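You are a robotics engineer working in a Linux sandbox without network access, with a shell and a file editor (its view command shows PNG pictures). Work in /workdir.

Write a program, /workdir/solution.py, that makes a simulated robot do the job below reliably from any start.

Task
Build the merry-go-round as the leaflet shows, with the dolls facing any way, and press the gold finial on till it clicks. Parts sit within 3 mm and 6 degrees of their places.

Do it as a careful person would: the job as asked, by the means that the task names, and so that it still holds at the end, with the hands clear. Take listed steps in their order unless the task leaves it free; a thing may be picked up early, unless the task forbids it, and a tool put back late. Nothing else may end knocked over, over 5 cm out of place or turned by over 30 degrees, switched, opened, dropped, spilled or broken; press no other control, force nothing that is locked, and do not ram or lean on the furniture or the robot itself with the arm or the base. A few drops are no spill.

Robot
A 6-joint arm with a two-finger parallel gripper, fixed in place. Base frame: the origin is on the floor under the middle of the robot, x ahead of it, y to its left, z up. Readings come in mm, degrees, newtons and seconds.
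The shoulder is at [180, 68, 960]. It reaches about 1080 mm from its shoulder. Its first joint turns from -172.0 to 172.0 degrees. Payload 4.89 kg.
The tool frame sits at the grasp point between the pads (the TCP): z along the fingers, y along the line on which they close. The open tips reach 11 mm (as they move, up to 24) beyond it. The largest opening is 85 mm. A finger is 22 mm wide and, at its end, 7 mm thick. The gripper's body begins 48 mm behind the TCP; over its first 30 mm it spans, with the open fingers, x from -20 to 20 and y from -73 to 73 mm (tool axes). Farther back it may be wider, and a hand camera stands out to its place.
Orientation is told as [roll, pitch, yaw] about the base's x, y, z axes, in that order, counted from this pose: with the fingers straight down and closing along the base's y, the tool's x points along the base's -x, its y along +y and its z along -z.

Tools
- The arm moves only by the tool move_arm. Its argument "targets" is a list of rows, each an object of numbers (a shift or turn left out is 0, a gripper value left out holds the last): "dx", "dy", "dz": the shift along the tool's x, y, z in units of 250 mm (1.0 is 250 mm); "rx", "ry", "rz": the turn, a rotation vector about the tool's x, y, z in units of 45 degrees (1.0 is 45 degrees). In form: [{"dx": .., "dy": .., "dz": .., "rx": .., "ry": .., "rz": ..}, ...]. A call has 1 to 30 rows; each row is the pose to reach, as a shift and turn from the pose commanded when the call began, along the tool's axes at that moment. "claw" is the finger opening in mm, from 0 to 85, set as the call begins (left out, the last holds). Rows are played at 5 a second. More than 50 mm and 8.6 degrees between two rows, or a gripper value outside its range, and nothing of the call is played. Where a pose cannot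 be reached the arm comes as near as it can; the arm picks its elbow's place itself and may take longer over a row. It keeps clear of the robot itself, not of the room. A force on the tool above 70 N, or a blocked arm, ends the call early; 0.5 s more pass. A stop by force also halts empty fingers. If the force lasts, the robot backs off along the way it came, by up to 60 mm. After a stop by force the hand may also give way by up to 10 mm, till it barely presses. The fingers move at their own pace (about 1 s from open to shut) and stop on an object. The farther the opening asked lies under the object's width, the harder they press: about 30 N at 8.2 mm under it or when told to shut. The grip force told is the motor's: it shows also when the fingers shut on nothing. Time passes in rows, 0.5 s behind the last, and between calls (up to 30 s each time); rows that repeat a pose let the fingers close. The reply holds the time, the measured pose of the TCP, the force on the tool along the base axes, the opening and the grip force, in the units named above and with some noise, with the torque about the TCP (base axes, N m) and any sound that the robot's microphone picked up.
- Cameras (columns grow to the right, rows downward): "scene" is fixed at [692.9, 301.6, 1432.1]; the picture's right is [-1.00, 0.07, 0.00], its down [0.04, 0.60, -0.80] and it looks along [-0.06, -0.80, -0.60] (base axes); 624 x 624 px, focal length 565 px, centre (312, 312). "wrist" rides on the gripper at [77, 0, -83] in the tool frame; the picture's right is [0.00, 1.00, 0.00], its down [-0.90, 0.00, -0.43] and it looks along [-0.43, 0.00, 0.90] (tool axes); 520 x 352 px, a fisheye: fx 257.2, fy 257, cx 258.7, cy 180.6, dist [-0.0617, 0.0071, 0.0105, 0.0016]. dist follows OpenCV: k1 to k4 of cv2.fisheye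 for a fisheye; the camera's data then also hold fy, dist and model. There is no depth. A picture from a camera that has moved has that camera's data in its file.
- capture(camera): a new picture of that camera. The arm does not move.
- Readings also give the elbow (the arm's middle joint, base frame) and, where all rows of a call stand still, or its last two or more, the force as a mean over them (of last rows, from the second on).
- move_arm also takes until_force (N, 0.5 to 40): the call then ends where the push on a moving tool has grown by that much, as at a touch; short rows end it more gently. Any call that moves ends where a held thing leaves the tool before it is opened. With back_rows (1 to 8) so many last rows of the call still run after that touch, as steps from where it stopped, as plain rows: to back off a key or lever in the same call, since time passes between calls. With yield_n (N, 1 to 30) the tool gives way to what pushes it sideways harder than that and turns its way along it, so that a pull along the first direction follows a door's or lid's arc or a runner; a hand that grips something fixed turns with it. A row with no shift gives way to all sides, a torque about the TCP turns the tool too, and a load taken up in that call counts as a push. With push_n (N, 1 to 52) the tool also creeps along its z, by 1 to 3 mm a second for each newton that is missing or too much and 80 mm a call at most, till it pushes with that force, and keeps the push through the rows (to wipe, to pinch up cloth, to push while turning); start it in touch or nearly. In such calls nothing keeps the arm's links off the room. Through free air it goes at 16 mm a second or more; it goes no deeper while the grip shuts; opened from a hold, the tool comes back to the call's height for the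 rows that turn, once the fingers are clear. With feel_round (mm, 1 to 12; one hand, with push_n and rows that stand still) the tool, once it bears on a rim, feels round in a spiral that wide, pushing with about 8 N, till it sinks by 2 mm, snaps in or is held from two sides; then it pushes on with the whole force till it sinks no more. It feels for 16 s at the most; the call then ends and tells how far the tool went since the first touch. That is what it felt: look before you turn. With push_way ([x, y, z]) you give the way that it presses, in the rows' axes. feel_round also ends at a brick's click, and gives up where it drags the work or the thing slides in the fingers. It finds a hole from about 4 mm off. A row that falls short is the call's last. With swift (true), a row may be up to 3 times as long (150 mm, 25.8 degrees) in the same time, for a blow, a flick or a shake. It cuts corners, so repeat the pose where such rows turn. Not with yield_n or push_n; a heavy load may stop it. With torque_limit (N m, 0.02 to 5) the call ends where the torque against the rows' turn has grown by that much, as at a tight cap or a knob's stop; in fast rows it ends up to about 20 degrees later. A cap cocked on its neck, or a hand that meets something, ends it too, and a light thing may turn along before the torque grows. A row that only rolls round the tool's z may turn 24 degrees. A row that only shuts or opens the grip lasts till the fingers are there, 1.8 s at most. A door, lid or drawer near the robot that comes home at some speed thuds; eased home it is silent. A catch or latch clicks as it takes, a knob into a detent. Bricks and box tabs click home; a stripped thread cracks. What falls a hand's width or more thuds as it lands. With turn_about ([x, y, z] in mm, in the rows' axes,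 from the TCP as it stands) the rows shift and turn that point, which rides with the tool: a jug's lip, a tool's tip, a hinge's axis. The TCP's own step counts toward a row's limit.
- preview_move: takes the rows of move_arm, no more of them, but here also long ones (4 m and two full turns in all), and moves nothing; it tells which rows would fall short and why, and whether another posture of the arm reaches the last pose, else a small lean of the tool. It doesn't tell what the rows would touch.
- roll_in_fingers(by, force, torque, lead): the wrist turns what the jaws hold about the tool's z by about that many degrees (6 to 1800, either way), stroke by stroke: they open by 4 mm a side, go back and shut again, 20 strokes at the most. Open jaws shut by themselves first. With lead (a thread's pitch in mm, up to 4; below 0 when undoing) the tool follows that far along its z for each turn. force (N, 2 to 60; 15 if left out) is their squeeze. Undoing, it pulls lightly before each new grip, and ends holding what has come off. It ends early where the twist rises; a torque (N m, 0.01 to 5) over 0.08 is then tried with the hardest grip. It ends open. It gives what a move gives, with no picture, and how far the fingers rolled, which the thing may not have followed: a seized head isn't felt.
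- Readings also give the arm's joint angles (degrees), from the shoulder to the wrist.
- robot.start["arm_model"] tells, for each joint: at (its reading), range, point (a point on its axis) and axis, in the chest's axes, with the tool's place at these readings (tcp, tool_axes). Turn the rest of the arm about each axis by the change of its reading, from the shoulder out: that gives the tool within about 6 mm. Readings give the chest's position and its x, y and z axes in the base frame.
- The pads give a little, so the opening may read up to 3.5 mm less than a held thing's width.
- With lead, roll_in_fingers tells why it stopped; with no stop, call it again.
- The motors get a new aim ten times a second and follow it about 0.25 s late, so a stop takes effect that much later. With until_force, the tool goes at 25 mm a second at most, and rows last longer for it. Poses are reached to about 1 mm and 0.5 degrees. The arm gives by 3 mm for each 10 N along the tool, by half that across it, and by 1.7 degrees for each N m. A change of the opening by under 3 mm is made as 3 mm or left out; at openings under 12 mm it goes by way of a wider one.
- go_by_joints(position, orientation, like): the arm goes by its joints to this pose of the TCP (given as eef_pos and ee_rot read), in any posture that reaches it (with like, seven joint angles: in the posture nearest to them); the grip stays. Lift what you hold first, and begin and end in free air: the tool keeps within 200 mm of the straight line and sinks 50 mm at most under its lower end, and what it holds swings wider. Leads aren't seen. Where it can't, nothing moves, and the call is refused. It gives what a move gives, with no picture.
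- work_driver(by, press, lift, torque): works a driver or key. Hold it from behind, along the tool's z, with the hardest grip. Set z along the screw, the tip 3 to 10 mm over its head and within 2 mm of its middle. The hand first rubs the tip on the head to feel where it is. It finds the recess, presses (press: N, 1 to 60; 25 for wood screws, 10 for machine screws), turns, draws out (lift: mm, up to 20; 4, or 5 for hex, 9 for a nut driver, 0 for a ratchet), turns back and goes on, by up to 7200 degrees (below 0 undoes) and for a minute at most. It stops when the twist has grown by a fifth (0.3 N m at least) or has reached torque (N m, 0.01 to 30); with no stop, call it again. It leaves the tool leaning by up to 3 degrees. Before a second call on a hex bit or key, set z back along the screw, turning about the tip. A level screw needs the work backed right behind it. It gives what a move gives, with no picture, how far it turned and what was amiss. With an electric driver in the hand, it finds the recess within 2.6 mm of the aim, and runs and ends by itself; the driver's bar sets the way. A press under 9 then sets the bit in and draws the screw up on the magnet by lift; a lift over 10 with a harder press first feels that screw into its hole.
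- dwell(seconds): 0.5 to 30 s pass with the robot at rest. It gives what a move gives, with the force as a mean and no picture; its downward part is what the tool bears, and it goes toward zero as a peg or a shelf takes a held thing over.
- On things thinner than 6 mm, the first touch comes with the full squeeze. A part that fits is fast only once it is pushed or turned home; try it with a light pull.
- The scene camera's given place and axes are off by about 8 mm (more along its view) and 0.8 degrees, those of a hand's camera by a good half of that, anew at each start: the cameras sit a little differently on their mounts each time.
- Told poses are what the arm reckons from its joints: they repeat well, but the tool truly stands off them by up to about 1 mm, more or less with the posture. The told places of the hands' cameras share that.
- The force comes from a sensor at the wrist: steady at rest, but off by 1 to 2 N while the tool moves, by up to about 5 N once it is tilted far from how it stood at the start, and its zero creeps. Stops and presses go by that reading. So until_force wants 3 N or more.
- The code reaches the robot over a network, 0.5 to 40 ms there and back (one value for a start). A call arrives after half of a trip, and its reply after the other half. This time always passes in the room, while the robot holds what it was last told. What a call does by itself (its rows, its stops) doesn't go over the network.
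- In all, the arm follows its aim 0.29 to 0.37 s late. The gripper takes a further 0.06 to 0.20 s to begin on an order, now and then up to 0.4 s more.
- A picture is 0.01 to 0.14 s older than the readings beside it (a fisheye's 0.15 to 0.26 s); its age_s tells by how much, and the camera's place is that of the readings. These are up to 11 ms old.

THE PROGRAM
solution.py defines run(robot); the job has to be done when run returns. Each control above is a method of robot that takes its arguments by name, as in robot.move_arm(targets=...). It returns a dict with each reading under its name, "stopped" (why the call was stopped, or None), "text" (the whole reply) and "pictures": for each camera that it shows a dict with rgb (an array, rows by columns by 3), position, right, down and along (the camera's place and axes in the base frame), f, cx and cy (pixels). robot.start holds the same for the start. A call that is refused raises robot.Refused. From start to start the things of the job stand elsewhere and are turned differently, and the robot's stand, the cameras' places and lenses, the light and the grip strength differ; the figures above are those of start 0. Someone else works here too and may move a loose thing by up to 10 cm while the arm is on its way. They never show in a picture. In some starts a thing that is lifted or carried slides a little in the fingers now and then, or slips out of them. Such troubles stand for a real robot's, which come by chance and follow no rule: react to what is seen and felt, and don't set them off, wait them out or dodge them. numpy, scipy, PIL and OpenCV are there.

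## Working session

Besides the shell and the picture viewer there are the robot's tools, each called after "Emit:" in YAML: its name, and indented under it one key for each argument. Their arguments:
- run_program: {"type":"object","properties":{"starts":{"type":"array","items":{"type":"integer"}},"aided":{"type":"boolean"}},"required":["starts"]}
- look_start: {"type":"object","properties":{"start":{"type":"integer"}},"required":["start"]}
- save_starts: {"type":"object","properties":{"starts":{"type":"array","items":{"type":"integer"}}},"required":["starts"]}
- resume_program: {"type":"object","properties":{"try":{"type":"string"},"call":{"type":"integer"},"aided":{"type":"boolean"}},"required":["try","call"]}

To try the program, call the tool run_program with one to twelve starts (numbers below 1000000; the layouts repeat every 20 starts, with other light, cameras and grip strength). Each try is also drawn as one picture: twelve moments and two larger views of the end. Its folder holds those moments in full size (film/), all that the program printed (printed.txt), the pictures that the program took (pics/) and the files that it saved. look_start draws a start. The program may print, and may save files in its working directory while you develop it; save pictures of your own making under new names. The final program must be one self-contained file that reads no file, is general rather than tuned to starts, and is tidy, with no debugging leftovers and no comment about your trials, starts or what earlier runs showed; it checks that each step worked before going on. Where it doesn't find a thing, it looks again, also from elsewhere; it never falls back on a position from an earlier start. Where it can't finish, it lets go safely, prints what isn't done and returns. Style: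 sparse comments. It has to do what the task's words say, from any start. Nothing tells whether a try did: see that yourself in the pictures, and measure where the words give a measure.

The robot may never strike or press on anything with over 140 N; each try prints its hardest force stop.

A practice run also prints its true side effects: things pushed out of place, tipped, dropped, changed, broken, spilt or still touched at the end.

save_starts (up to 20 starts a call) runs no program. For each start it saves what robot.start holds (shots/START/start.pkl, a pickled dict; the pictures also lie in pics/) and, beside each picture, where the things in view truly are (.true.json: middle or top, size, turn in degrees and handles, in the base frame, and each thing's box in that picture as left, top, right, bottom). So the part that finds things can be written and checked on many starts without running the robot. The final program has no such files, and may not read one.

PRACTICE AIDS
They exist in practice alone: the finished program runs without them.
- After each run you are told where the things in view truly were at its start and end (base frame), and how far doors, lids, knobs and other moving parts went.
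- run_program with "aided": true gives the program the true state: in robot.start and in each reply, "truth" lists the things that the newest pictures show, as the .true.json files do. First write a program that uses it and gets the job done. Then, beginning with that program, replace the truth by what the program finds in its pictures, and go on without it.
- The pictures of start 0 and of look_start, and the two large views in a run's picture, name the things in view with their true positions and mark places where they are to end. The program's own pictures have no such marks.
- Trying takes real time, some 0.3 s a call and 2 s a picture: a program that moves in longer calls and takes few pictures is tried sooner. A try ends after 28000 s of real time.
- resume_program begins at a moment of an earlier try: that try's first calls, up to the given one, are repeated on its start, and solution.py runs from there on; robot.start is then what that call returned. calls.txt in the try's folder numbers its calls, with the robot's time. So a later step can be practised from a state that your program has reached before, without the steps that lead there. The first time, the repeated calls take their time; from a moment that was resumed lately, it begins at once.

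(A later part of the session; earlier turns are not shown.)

View /workdir/v/m0.png

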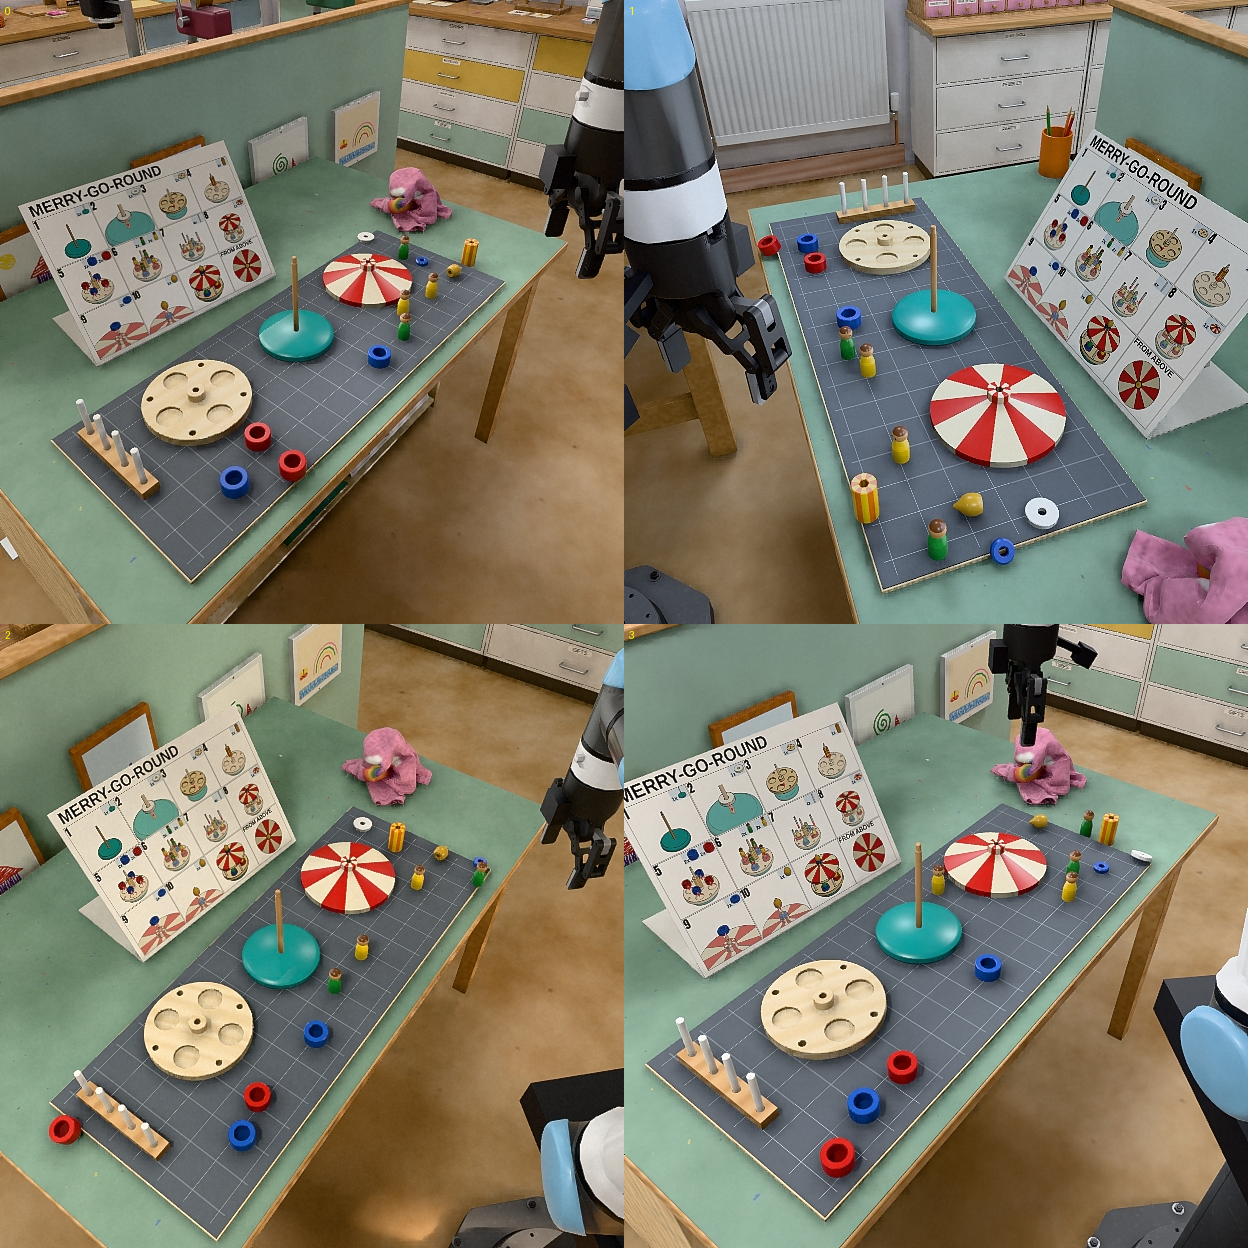

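View /workdir/v/m1.png

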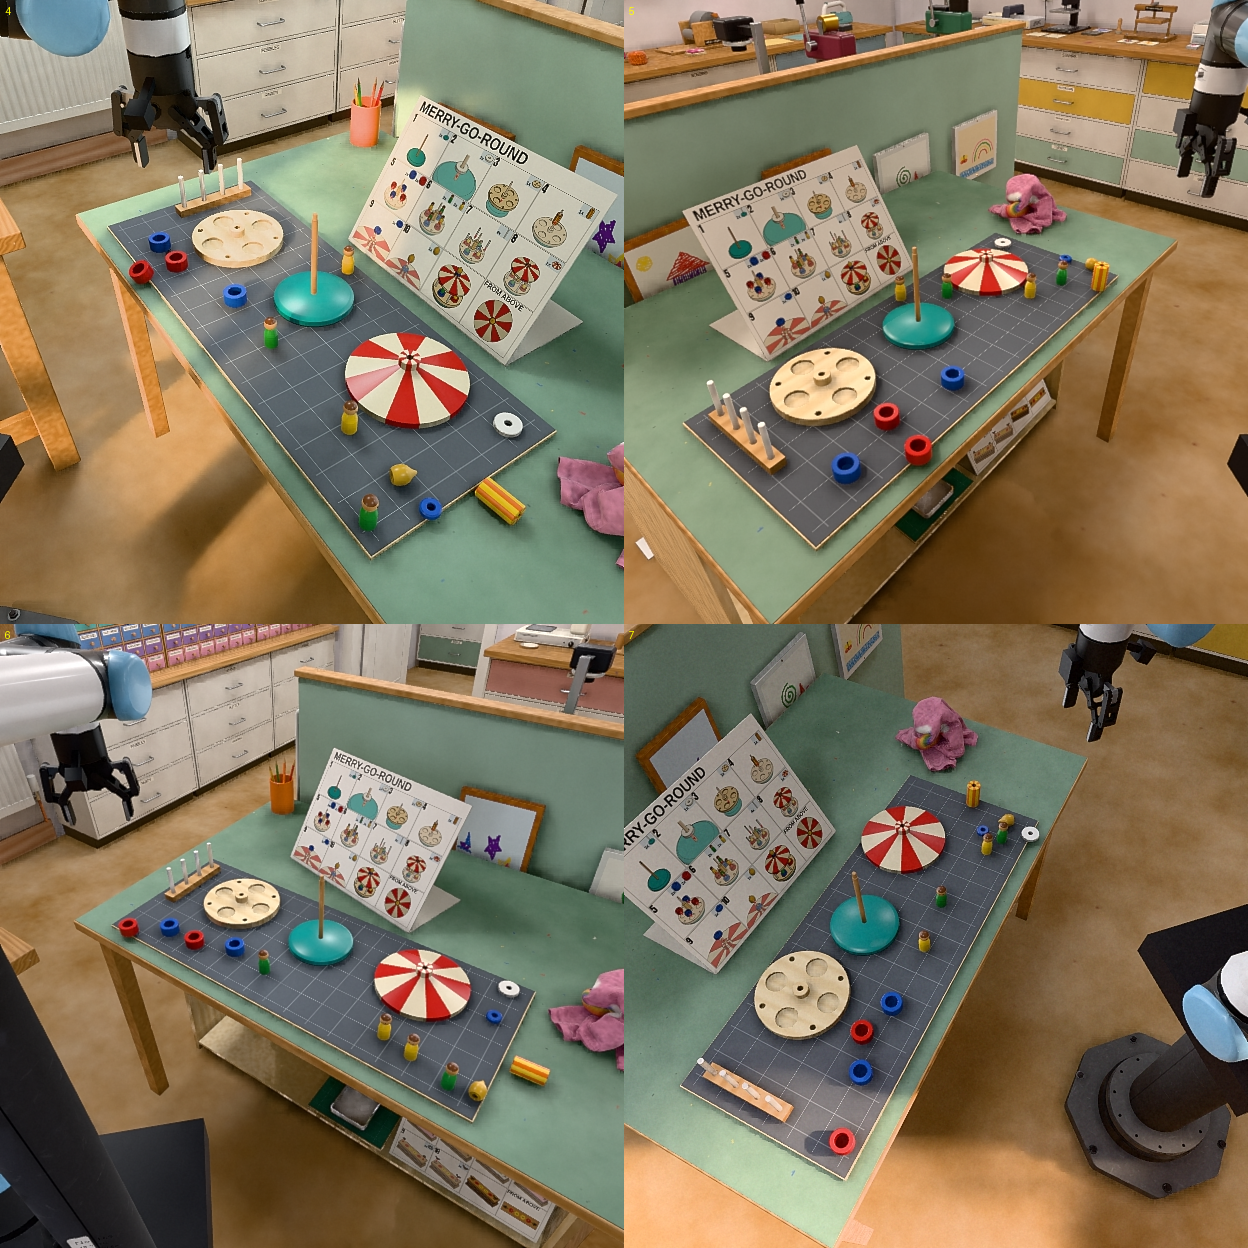

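View /workdir/v/m2.png

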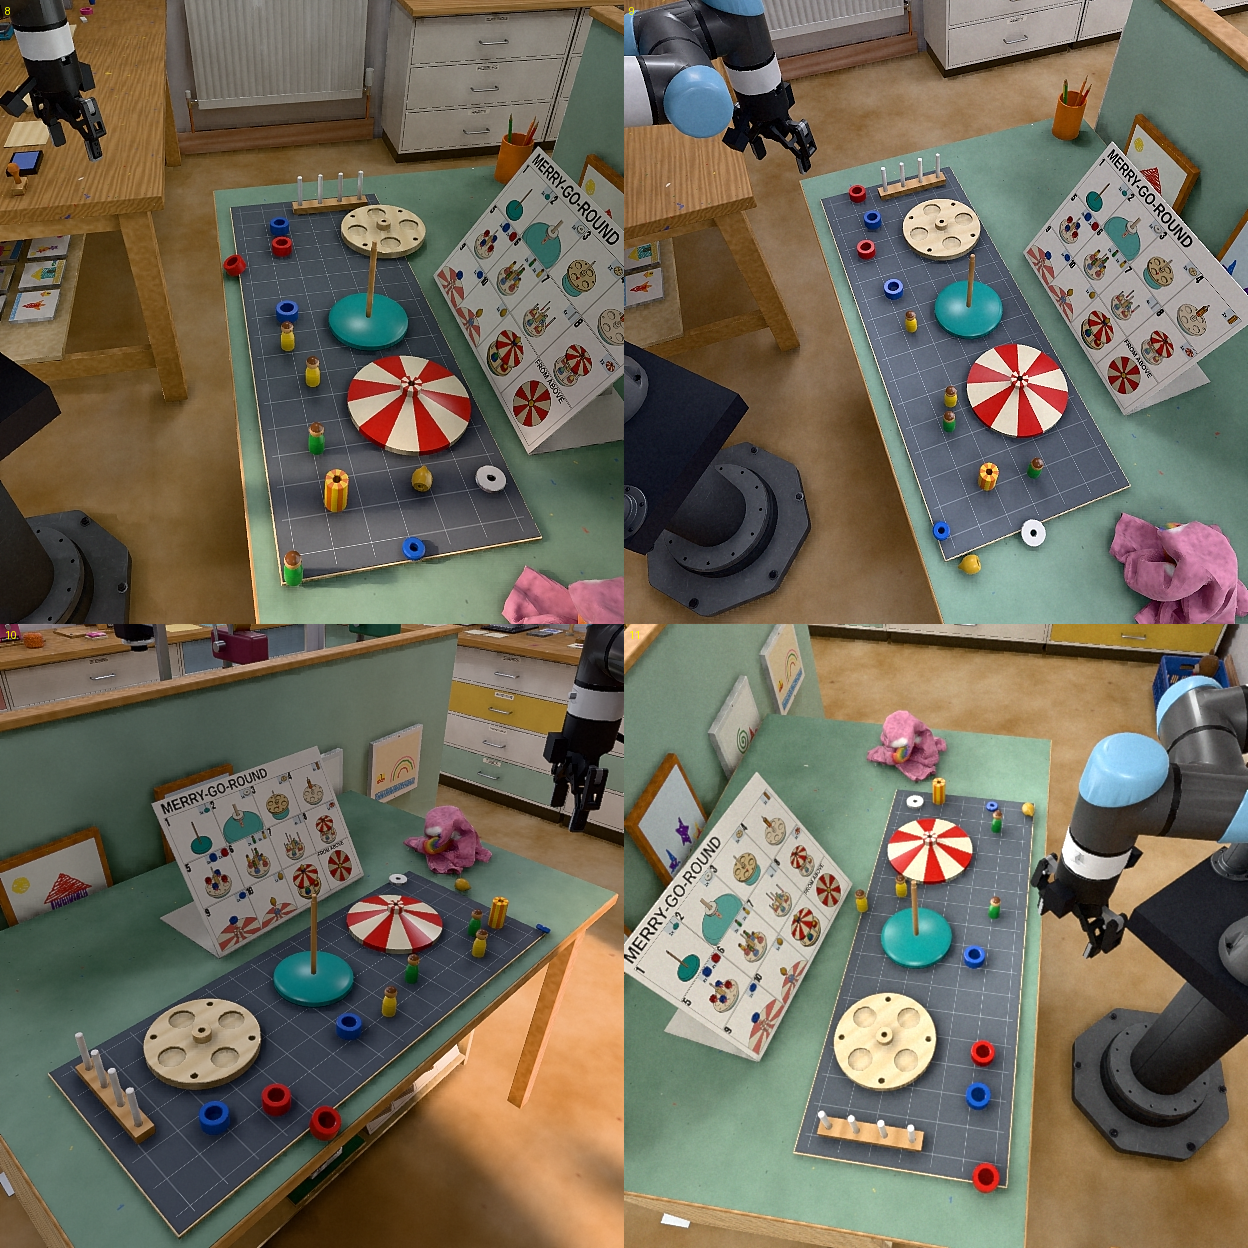

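View /workdir/v/m3.png

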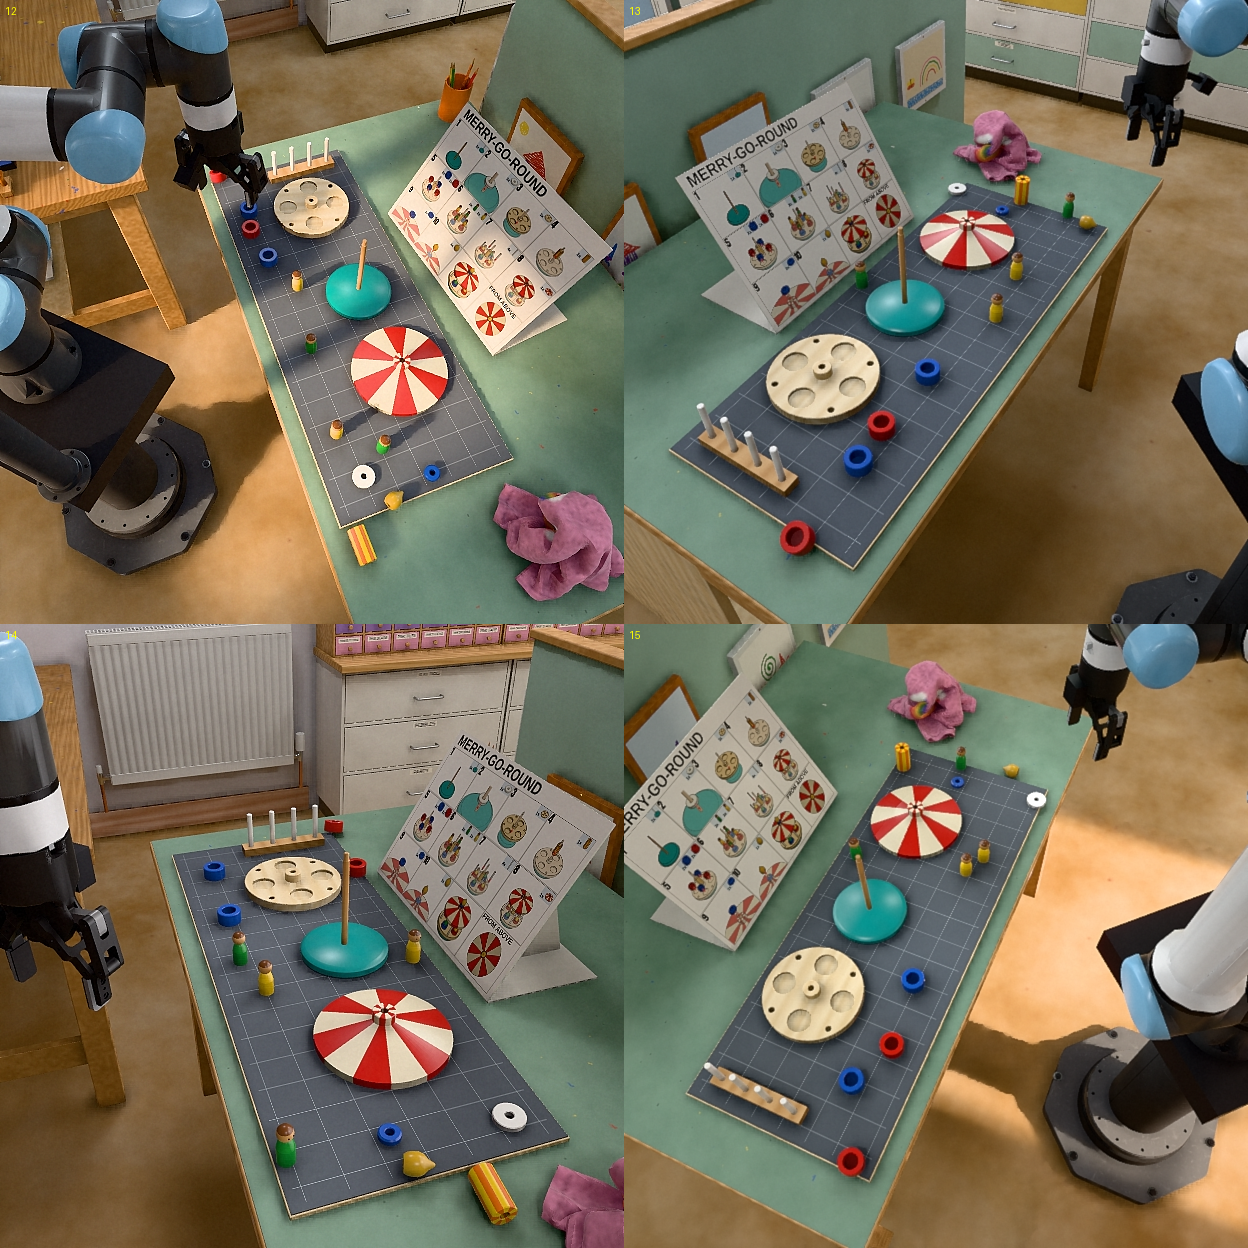

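View /workdir/v/m4.png

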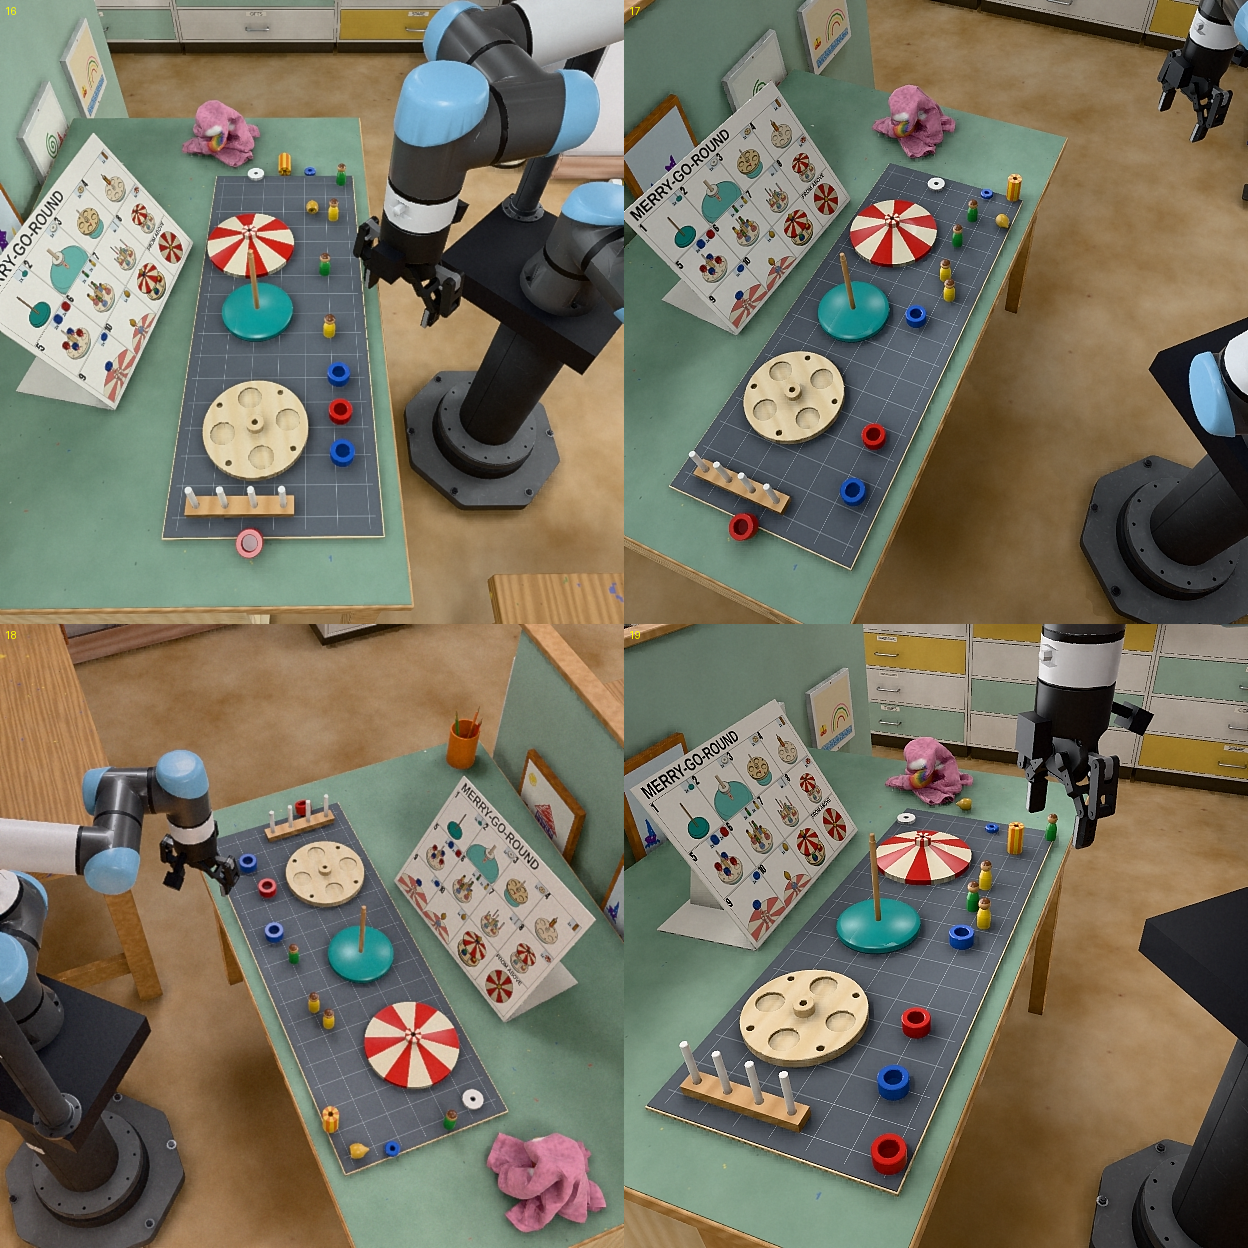

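```bash
cd /workdir; python3 -c "
import json,pickle,numpy as np
names=set()
for s in range(20):
    t=json.load(open(f'shots/{s}/pics/000_scene.true.json'))['things']
    t2=json.load(open(f'shots/{s}/pics/000_wrist.true.json'))['things']
    for o in t+t2: names.add(o['name'])
    pole=[o for o in t if o['name']=='canopy pole']
    print(s,len(t),'pole0',pole[0]['centre'], [(o['name'],o['tilt'],o['foot_top_z'][0]) for o in t if o['tilt'] or o['foot_top_z'][0]!=748])
print(names)
"
```

```text
0 16 pole0 [902.0, -195.0, 790.0] [('striped centre column', 0, 740.0)]
1 16 pole0 [760.0, -195.0, 790.0] [('red tub', 17, 740.0)]
2 16 pole0 [725.0, -230.0, 790.0] [('red tub', 15, 738.0)]
3 16 pole0 [725.0, -88.0, 790.0] [('bearing ring', 25, 736.0), ('striped centre column', 0, 740.0), ('green peg doll', 0, 740.0)]
4 16 pole0 [795.0, -230.0, 790.0] [('striped centre column', 90, 733.0), ('red tub', 21, 739.0)]
5 16 pole0 [831.0, -265.0, 790.0] []
6 16 pole0 [795.0, -159.0, 790.0] [('striped centre column', 90, 736.0)]
7 16 pole0 [902.0, -124.0, 790.0] []
8 16 pole0 [831.0, -195.0, 790.0] [('red tub', 23, 736.0)]
9 16 pole0 [760.0, -194.0, 790.0] [('bearing ring', 17, 739.0)]
10 16 pole0 [902.0, -194.0, 790.0] [('red tub', 16, 738.0)]
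11 16 pole0 [760.0, -124.0, 790.0] []
12 16 pole0 [725.0, -159.0, 790.0] [('striped centre column', 90, 733.0), ('red tub', 19, 737.0)]
13 16 pole0 [760.0, -195.0, 790.0] [('red tub', 20, 738.0)]
14 16 pole0 [902.0, -194.0, 790.0] [('striped centre column', 90, 736.0), ('red tub', 18, 738.0)]
15 16 pole0 [760.0, -124.0, 790.0] []
16 16 pole0 [725.0, -88.0, 790.0] [('striped centre column', 90, 736.0), ('red tub', 19, 738.0)]
17 16 pole0 [866.0, -230.0, 790.0] [('red tub', 19, 738.0)]
18 16 pole0 [725.0, -230.0, 790.0] [('red tub', 24, 736.0)]
19 16 pole0 [760.0, -124.0, 790.0] []
{'green peg doll', 'blue tub', 'striped canopy', 'red tub', 'striped centre column', 'canopy pole', 'round deck', 'bearing ring', 'yellow peg doll'}
```

```bash
cd /workdir; cat > solution.py <<'EOF'
import numpy as np, pickle, time
from scipy.spatial.transform import Rotation as Rot
R0=np.diag([-1.,1,-1])
def rz(a): return Rot.from_euler('z',a,degrees=True).as_matrix()
def ry(a): return Rot.from_euler('y',a,degrees=True).as_matrix()
def pose(r): return np.array(r['eef_pos'],float), Rot.from_euler('xyz',r['ee_rot'],degrees=True).as_matrix()@R0
def run(robot):
    st={'r':robot.start}
    log=[]
    print(robot.start.get('truth'))
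    def go(p,R,**k):
        p0,Ra=pose(st['r'])
        d=Ra.T@(np.array(p,float)-p0); w=Rot.from_matrix(Ra.T@R).as_rotvec(degrees=True)
        n=int(max(np.linalg.norm(d)/40,np.linalg.norm(w)/7))+1
        rows=[dict(zip(['dx','dy','dz','rx','ry','rz'],map(float,np.r_[d/250,w/45]*(i+1)/n))) for i in range(n)]
        t=time.time()
        r=robot.move_arm(targets=rows,**k); st['r']=r
        print('go',np.round(p),n,'real',round(time.time()-t,2),list(r['pictures']),r['stopped']); print(r['text'])
    def cap(c):
        t=time.time()
        r=robot.capture(camera=c); 
        print('cap',c,round(time.time()-t,2),[(o['name'],o['centre']) for o in r.get('truth',[])])
        log.append(r)
    def look(t,yaw,dist,tilt=-25.5):
        R=rz(yaw)@R0@ry(tilt)
        cam=np.array([77,0,-83.]); al=np.array([-0.43,0,0.9]); al/=np.linalg.norm(al)
        go(np.array(t)-R@(cam+al*dist),R); cap('wrist')
    go([500,-400,1050],rz(-45)@R0); cap('wrist'); cap('scene')
    look([841,-354,770],-45,200,0)
    look([700,-220,760],-45,160,0)
    go([500,-400,1050],rz(-45)@R0)
    look([660,-500,900],-45,170,0)
    look([513,-682,790],-45,200,0)
    look([330,-740,760],-45,200,0)
    go([500,-400,1050],rz(-45)@R0)
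    go([740,-590,1000],rz(-45)@R0@ry(-20)); cap('wrist'); cap('scene')
    go([650,-50,1150],rz(0)@R0); cap('scene')
    go([650,-50,1150],rz(-45)@R0); cap('scene')
    go([650,-50,1150],rz(-90)@R0); cap('scene'); cap('wrist')
    go([650,-50,1150],rz(-90)@R0,claw=0); go([650,-50,1150],rz(-90)@R0,claw=0);cap('scene'); cap('wrist')
    pickle.dump(log,open('log.pkl','wb'))
EOF
python3 -c "
import json,numpy as np
c=json.load(open('shots/0/pics/000_scene.json'))
def bp(u,v,z):
    d=np.array(c['along'])+np.array(c['right'])*(u-312)/c['f']+np.array(c['down'])*(v-312)/c['f']
    p=np.array(c['position']); return p+d*(z-p[2])/d[2]
print(bp(296,329,770),bp(294.5,257,920),bp(454,270,762),bp(422,261,752),bp(97,365,740),bp(275,275,740))
"
```

```text
[ 662.31944024 -523.06719343  770.        ] [ 661.7469462  -534.84586672  920.        ] [ 307.30365579 -713.29434862  762.        ] [ 363.70894591 -770.74009083  752.        ] [1025.21126616 -482.9516882   740.        ] [ 697.82679816 -755.68282266  740.        ]
```

Emit:
look_start:
  start: 14

```text
time: 0.0
eef_pos: [186.6, -439.6, 999.7]
ee_rot: [-0.1, 0.0, 0.0]
contact_force: [0.0, 0.0, 0.0]
torque: [0.0, 0.0, 0.0]
finger_gap: 85.2
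gripper_force: 0.1
joint angles: [-90.9, -3.8, 0.0, 115.1, 111.3, 90.0, -90.9]
elbow: [66.9, 28.1, 1384.1]
chest position: [-0.0, -0.0, 960.0]
chest axes: [[1.0, 0.0, 0.0], [0.0, 1.0, 0.0], [0.0, 0.0, 1.0]]
pictures: runs/002_start14/pics/000_scene.png, runs/002_start14/pics/000_wrist.png
```

View /workdir/runs/002_start14/pics/000_scene.png

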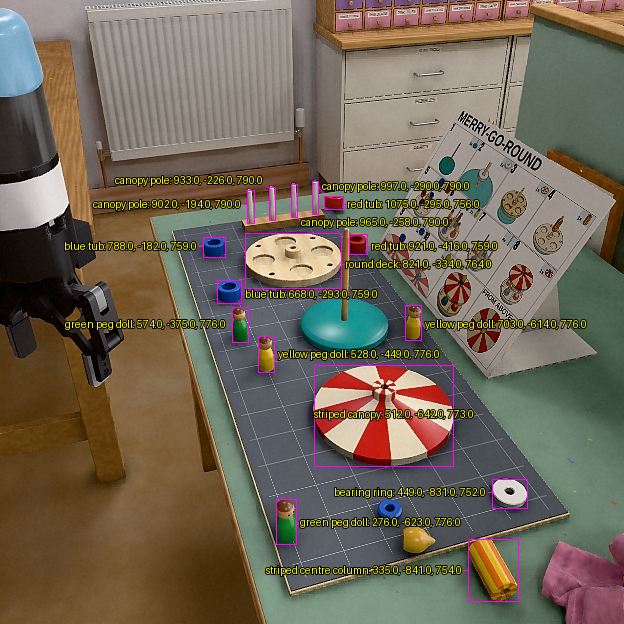

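```bash
cd /workdir; sed -i 's/go(\[740,-590,1000\],rz(-45)@R0@ry(-20))/go([720,-540,1020],rz(-45)@R0@ry(-20))/; s/look(\[660,-500,900\],-45,170,0)/look([662,-520,900],-45,190,0)/' solution.py
```

```text
(no output)
```

Emit:
run_program:
  starts: [0]
  aided: true

```text
start 0: the program ran to its end; ended at 30 s after 29 calls; force stops 0; side effects: none; picture: runs/003_start0/film.png
truly, at the start (base frame, mm): bearing ring middle [490.0, -858.0, 752.0], turned 162.0 degrees; round deck middle [841.0, -354.0, 764.0], turned -135.0 degrees; striped centre column middle [273.0, -746.0, 768.0], turned -176.0 degrees; red tub middle [691.0, -210.0, 759.0], turned 145.0 degrees; yellow peg doll middle [389.0, -621.0, 776.0], turned -158.0 degrees; canopy pole middle [902.0, -195.0, 790.0], turned -135.0 degrees; blue tub middle [774.0, -188.0, 759.0], turned -135.0 degrees; green peg doll middle [471.0, -495.0, 776.0], turned -152.0 degrees; canopy pole middle [933.0, -226.0, 790.0], turned -135.0 degrees; red tub middle [742.0, -267.0, 759.0], turned 126.0 degrees; yellow peg doll middle [458.0, -567.0, 776.0], turned -150.0 degrees; canopy pole middle [965.0, -258.0, 790.0], turned -135.0 degrees; blue tub middle [527.0, -433.0, 759.0], turned -92.0 degrees; green peg doll middle [417.0, -771.0, 776.0], turned -27.0 degrees; canopy pole middle [997.0, -290.0, 790.0], turned -135.0 degrees; striped canopy middle [513.0, -682.0, 773.0], turned -135.0 degrees
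truly, at the end (base frame, mm): round deck middle [841.0, -354.0, 764.0], turned -135.0 degrees; striped centre column middle [273.0, -746.0, 768.0], turned -176.0 degrees; red tub middle [691.0, -210.0, 759.0], turned 145.0 degrees; yellow peg doll middle [389.0, -621.0, 776.0], turned -158.0 degrees; canopy pole middle [902.0, -195.0, 790.0], turned -135.0 degrees; blue tub middle [774.0, -188.0, 759.0], turned -135.0 degrees; green peg doll middle [471.0, -495.0, 776.0], turned -152.0 degrees; canopy pole middle [933.0, -226.0, 790.0], turned -135.0 degrees; red tub middle [742.0, -267.0, 759.0], turned 126.0 degrees; yellow peg doll middle [458.0, -567.0, 776.0], turned -150.0 degrees; canopy pole middle [965.0, -258.0, 790.0], turned -135.0 degrees; blue tub middle [527.0, -433.0, 759.0], turned -92.0 degrees; green peg doll middle [417.0, -771.0, 776.0], turned -27.0 degrees; canopy pole middle [997.0, -290.0, 790.0], turned -135.0 degrees; striped canopy middle [513.0, -682.0, 773.0], turned -135.0 degrees; gold finial middle [319.0, -691.0, 761.0], turned -149.0 degrees
[458.0, -567.0, 776.0]), ('canopy pole', [965.0, -258.0, 790.0]), ('blue tub', [527.0, -433.0, 759.0]), ('green peg doll', [417.0, -771.0, 776.0]), ('canopy pole', [997.0, -290.0, 790.0]), ('striped canopy', [513.0, -682.0, 773.0])]
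go [ 650  -50 1150] 1 real 1.14 [] None
time: 28.8
eef_pos: [650.2, -49.8, 1150.2]
ee_rot: [-0.3, 0.1, -90.0]
contact_force: [0.3, -0.3, -0.1]
torque: [0.09, 0.03, 0.0]
finger_gap: 1.1
gripper_force: 1.2
joint angles: [-17.9, 11.7, 0.0, 75.9, 87.3, 90.0, 72.1]
elbow: [144.0, -19.9, 1375.8]
joints allow a turn about the tool's z of: [100.0, -240.0]
chest position: [-0.0, 0.2, 960.0]
chest axes: [[1.0, 0.0, 0.0], [0.0, 1.0, 0.0], [0.0, 0.0, 1.0]]
go [ 650  -50 1150] 1 real 0.74 [] None
time: 29.7
eef_pos: [650.0, -50.0, 1150.0]
ee_rot: [0.2, 0.0, -90.0]
contact_force: [0.1, -0.1, -0.2]
torque: [0.02, 0.0, 0.01]
finger_gap: 0.0
gripper_force: 24.0
joint angles: [-18.0, 11.4, 0.0, 76.4, 88.0, 89.9, 72.0]
elbow: [142.1, -19.1, 1376.9]
joints allow a turn about the tool's z of: [100.0, -240.0]
chest position: [-0.0, 0.2, 960.0]
chest axes: [[1.0, 0.0, 0.0], [0.0, 1.0, 0.0], [0.0, 0.0, 1.0]]
cap scene 1.26 [('bearing ring', [490.0, -858.0, 752.0]), ('round deck', [841.0, -354.0, 764.0]), ('striped centre column', [273.0, -746.0, 768.0]), ('red tub', [691.0, -210.0, 759.0]), ('yellow peg doll', [389.0, -621.0, 776.0]), ('canopy pole', [902.0, -195.0, 790.0]), ('blue tub', [774.0, -188.0, 759.0]), ('green peg doll', [471.0, -495.0, 776.0]), ('canopy pole', [933.0, -226.0, 790.0]), ('red tub', [742.0, -267.0, 759.0]), ('yellow peg doll', [458.0, -567.0, 776.0]), ('canopy pole', [965.0, -258.0, 790.0]), ('blue tub', [527.0, -433.0, 759.0]), ('green peg doll', [417.0, -771.0, 776.0]), ('canopy pole', [997.0, -290.0, 790.0]), ('striped canopy', [513.0, -682.0, 773.0])]
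cap wrist 1.47 [('round deck', [841.0, -354.0, 764.0]), ('striped centre column', [273.0, -746.0, 768.0]), ('red tub', [691.0, -210.0, 759.0]), ('yellow peg doll', [389.0, -621.0, 776.0]), ('canopy pole', [902.0, -195.0, 790.0]), ('blue tub', [774.0, -188.0, 759.0]), ('green peg doll', [471.0, -495.0, 776.0]), ('canopy pole', [933.0, -226.0, 790.0]), ('red tub', [742.0, -267.0, 759.0]), ('yellow peg doll', [458.0, -567.0, 776.0]), ('canopy pole', [965.0, -258.0, 790.0]), ('blue tub', [527.0, -433.0, 759.0]), ('green peg doll', [417.0, -771.0, 776.0]), ('canopy pole', [997.0, -290.0, 790.0]), ('striped canopy', [513.0, -682.0, 773.0]), ('gold finial', [319.0, -691.0, 761.0])]
```

```bash
cd /workdir; ls runs/003_start0 runs/003_start0/pics; grep -E "^(go|eef_pos|ee_rot)" runs/003_start0/printed.txt | paste - - - ; cat runs/003_start0/calls.txt | head -8; grep -o "'name': '[a-z ]*'" runs/003_start0/printed.txt | sort | uniq -c; grep -o "('[a-z ]*'," runs/003_start0/printed.txt | sort | uniq -c
cat > mont.py <<'EOF'
import sys
from PIL import Image, ImageDraw
def mont(files,out,cols=2,s=1.0,crop=None):
    ims=[Image.open(f).convert('RGB') for f in files]
    if crop: ims=[i.crop(crop) for i in ims]
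    ims=[i.resize((int(i.width*s),int(i.height*s)),Image.LANCZOS) for i in ims]
    w=max(i.width for i in ims);h=max(i.height for i in ims)
    W=Image.new('RGB',(w*cols,h*((len(ims)+cols-1)//cols)))
    for k,(i,f) in enumerate(zip(ims,files)):
        ImageDraw.Draw(i).text((3,3),f.split('/')[-1],fill=(255,255,0)); W.paste(i,((k%cols)*w,(k//cols)*h))
    W.save(out)
if __name__=='__main__':
    a=sys.argv[1:]
    crop=None
    if a[0].startswith('crop='): crop=tuple(map(int,a.pop(0)[5:].split(',')))
    mont(a[3:],a[0],int(a[1]),float(a[2]),crop)
EOF
python3 mont.py v/a.png 2 1.5 $(ls runs/003_start0/pics/*wrist.png | head -7 | tail -6)
```

```text
runs/003_start0:
calls.txt
film
film.png
log.pkl
pics
printed.txt
solution.py

runs/003_start0/pics:
000_scene.json
000_scene.png
000_wrist.json
000_wrist.png
002_wrist.json
002_wrist.png
003_scene.json
003_scene.png
005_wrist.json
005_wrist.png
007_wrist.json
007_wrist.png
011_wrist.json
011_wrist.png
013_wrist.json
013_wrist.png
016_wrist.json
016_wrist.png
019_wrist.json
019_wrist.png
020_scene.json
020_scene.png
022_scene.json
022_scene.png
024_scene.json
024_scene.png
026_scene.json
026_scene.png
027_wrist.json
027_wrist.png
030_scene.json
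030_scene.png
031_wrist.json
031_wrist.png
go [ 500 -400 1050] 7 real 1.88 [] None	eef_pos: [500.1, -400.2, 1049.8]	ee_rot: [-0.2, 0.3, -45.0]
go [ 834. -347.  867.] 10 real 2.18 [] None	eef_pos: [835.2, -346.5, 869.2]	ee_rot: [0.2, -0.1, -44.9]
go [ 706. -226.  821.] 5 real 1.42 [] None	eef_pos: [705.9, -226.5, 821.6]	ee_rot: [0.1, -0.2, -45.0]
go [ 500 -400 1050] 9 real 2.7 [] None	eef_pos: [499.9, -399.5, 1049.8]	ee_rot: [0.2, -0.1, -45.0]
go [ 659. -517.  988.] 6 real 2.41 [] None	eef_pos: [658.4, -516.5, 987.3]	ee_rot: [-0.5, 0.2, -45.0]
go [ 506. -675.  887.] 7 real 2.84 [] None	eef_pos: [506.1, -674.9, 887.6]	ee_rot: [0.2, -0.2, -44.9]
go [ 323. -733.  857.] 5 real 1.71 [] None	eef_pos: [323.4, -732.8, 857.4]	ee_rot: [0.0, 0.0, -45.3]
go [ 500 -400 1050] 11 real 2.95 [] None	eef_pos: [500.0, -400.0, 1050.9]	ee_rot: [-0.2, 0.0, -44.9]
go [ 720 -540 1020] 7 real 1.98 [] None	eef_pos: [720.2, -540.4, 1018.6]	ee_rot: [0.1, -19.7, -45.0]
go [ 650  -50 1150] 13 real 4.21 [] None	eef_pos: [649.9, -49.0, 1150.3]	ee_rot: [-0.2, -0.1, 0.0]
go [ 650  -50 1150] 7 real 1.78 [] None	eef_pos: [649.8, -50.9, 1149.7]	ee_rot: [0.3, 0.1, -45.1]
go [ 650  -50 1150] 7 real 1.8 [] None	eef_pos: [649.8, -49.9, 1149.8]	ee_rot: [0.1, -0.2, -90.1]
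go [ 650  -50 1150] 1 real 1.14 [] None	eef_pos: [650.2, -49.8, 1150.2]	ee_rot: [-0.3, 0.1, -90.0]
go [ 650  -50 1150] 1 real 0.74 [] None	eef_pos: [650.0, -50.0, 1150.0]	ee_rot: [0.2, 0.0, -90.0]
1 2.1 s move_arm
2 2.1 s capture
3 2.1 s capture
4 5.0 s move_arm
5 5.0 s capture
6 6.7 s move_arm
7 6.7 s capture
8 9.2 s move_arm
      1 'name': 'bearing ring'
      2 'name': 'blue tub'
      4 'name': 'canopy pole'
      2 'name': 'green peg doll'
      2 'name': 'red tub'
      1 'name': 'round deck'
      1 'name': 'striped canopy'
      1 'name': 'striped centre column'
      2 'name': 'yellow peg doll'
     14 ('bearing ring',
     30 ('blue tub',
     60 ('canopy pole',
      1 ('gold finial',
     30 ('green peg doll',
     30 ('red tub',
     15 ('round deck',
     15 ('striped canopy',
     15 ('striped centre column',
     30 ('yellow peg doll',
```

View /workdir/v/a.png

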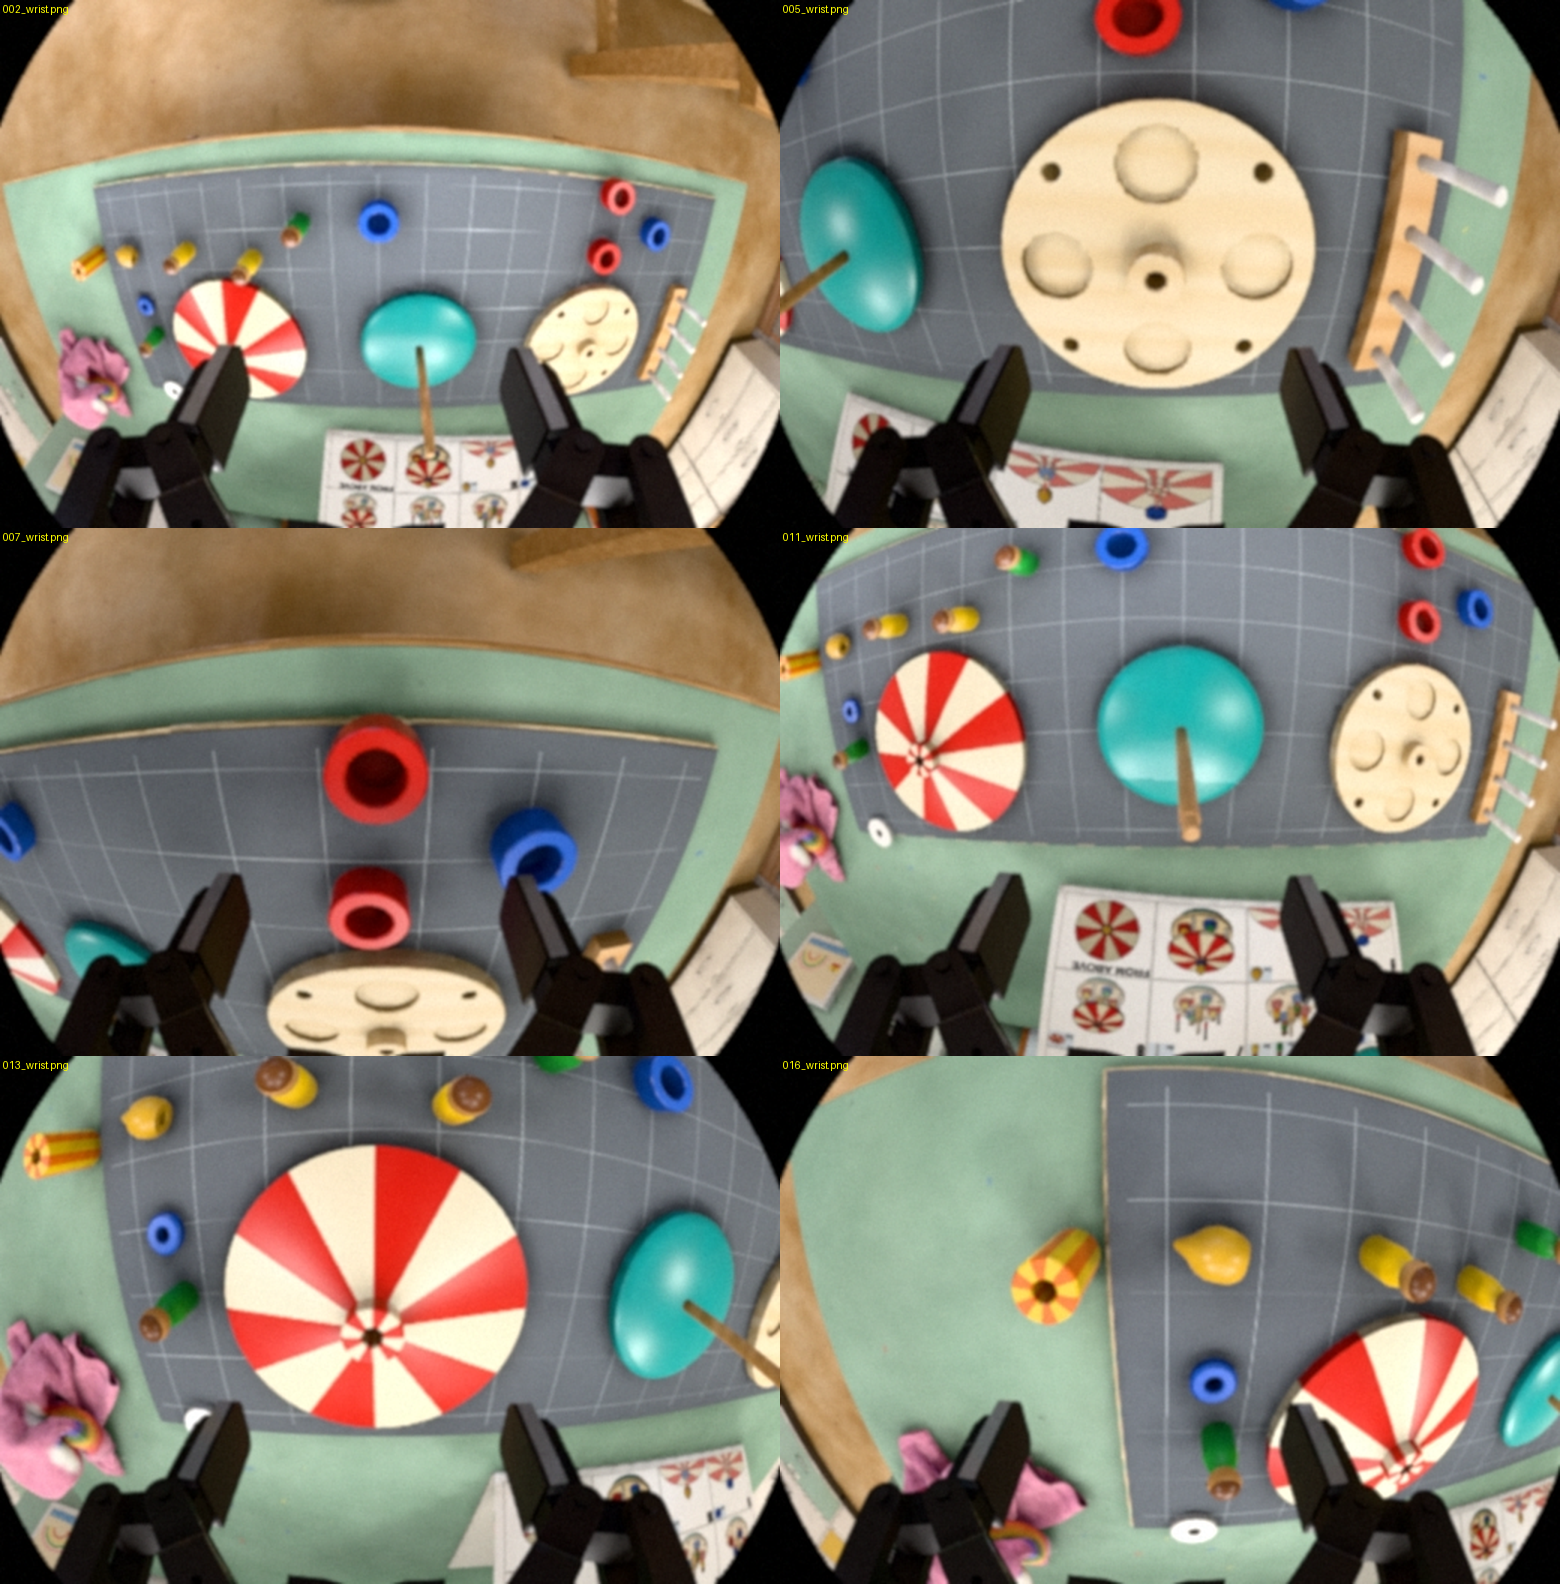

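```bash
cd /workdir; P=runs/003_start0/pics; python3 mont.py v/a.png 2 1.0 $P/022_scene.png $P/024_scene.png $P/026_scene.png $P/030_scene.png; python3 mont.py v/b.png 1 2.5 $P/019_wrist.png
```

```text
(no output)
```

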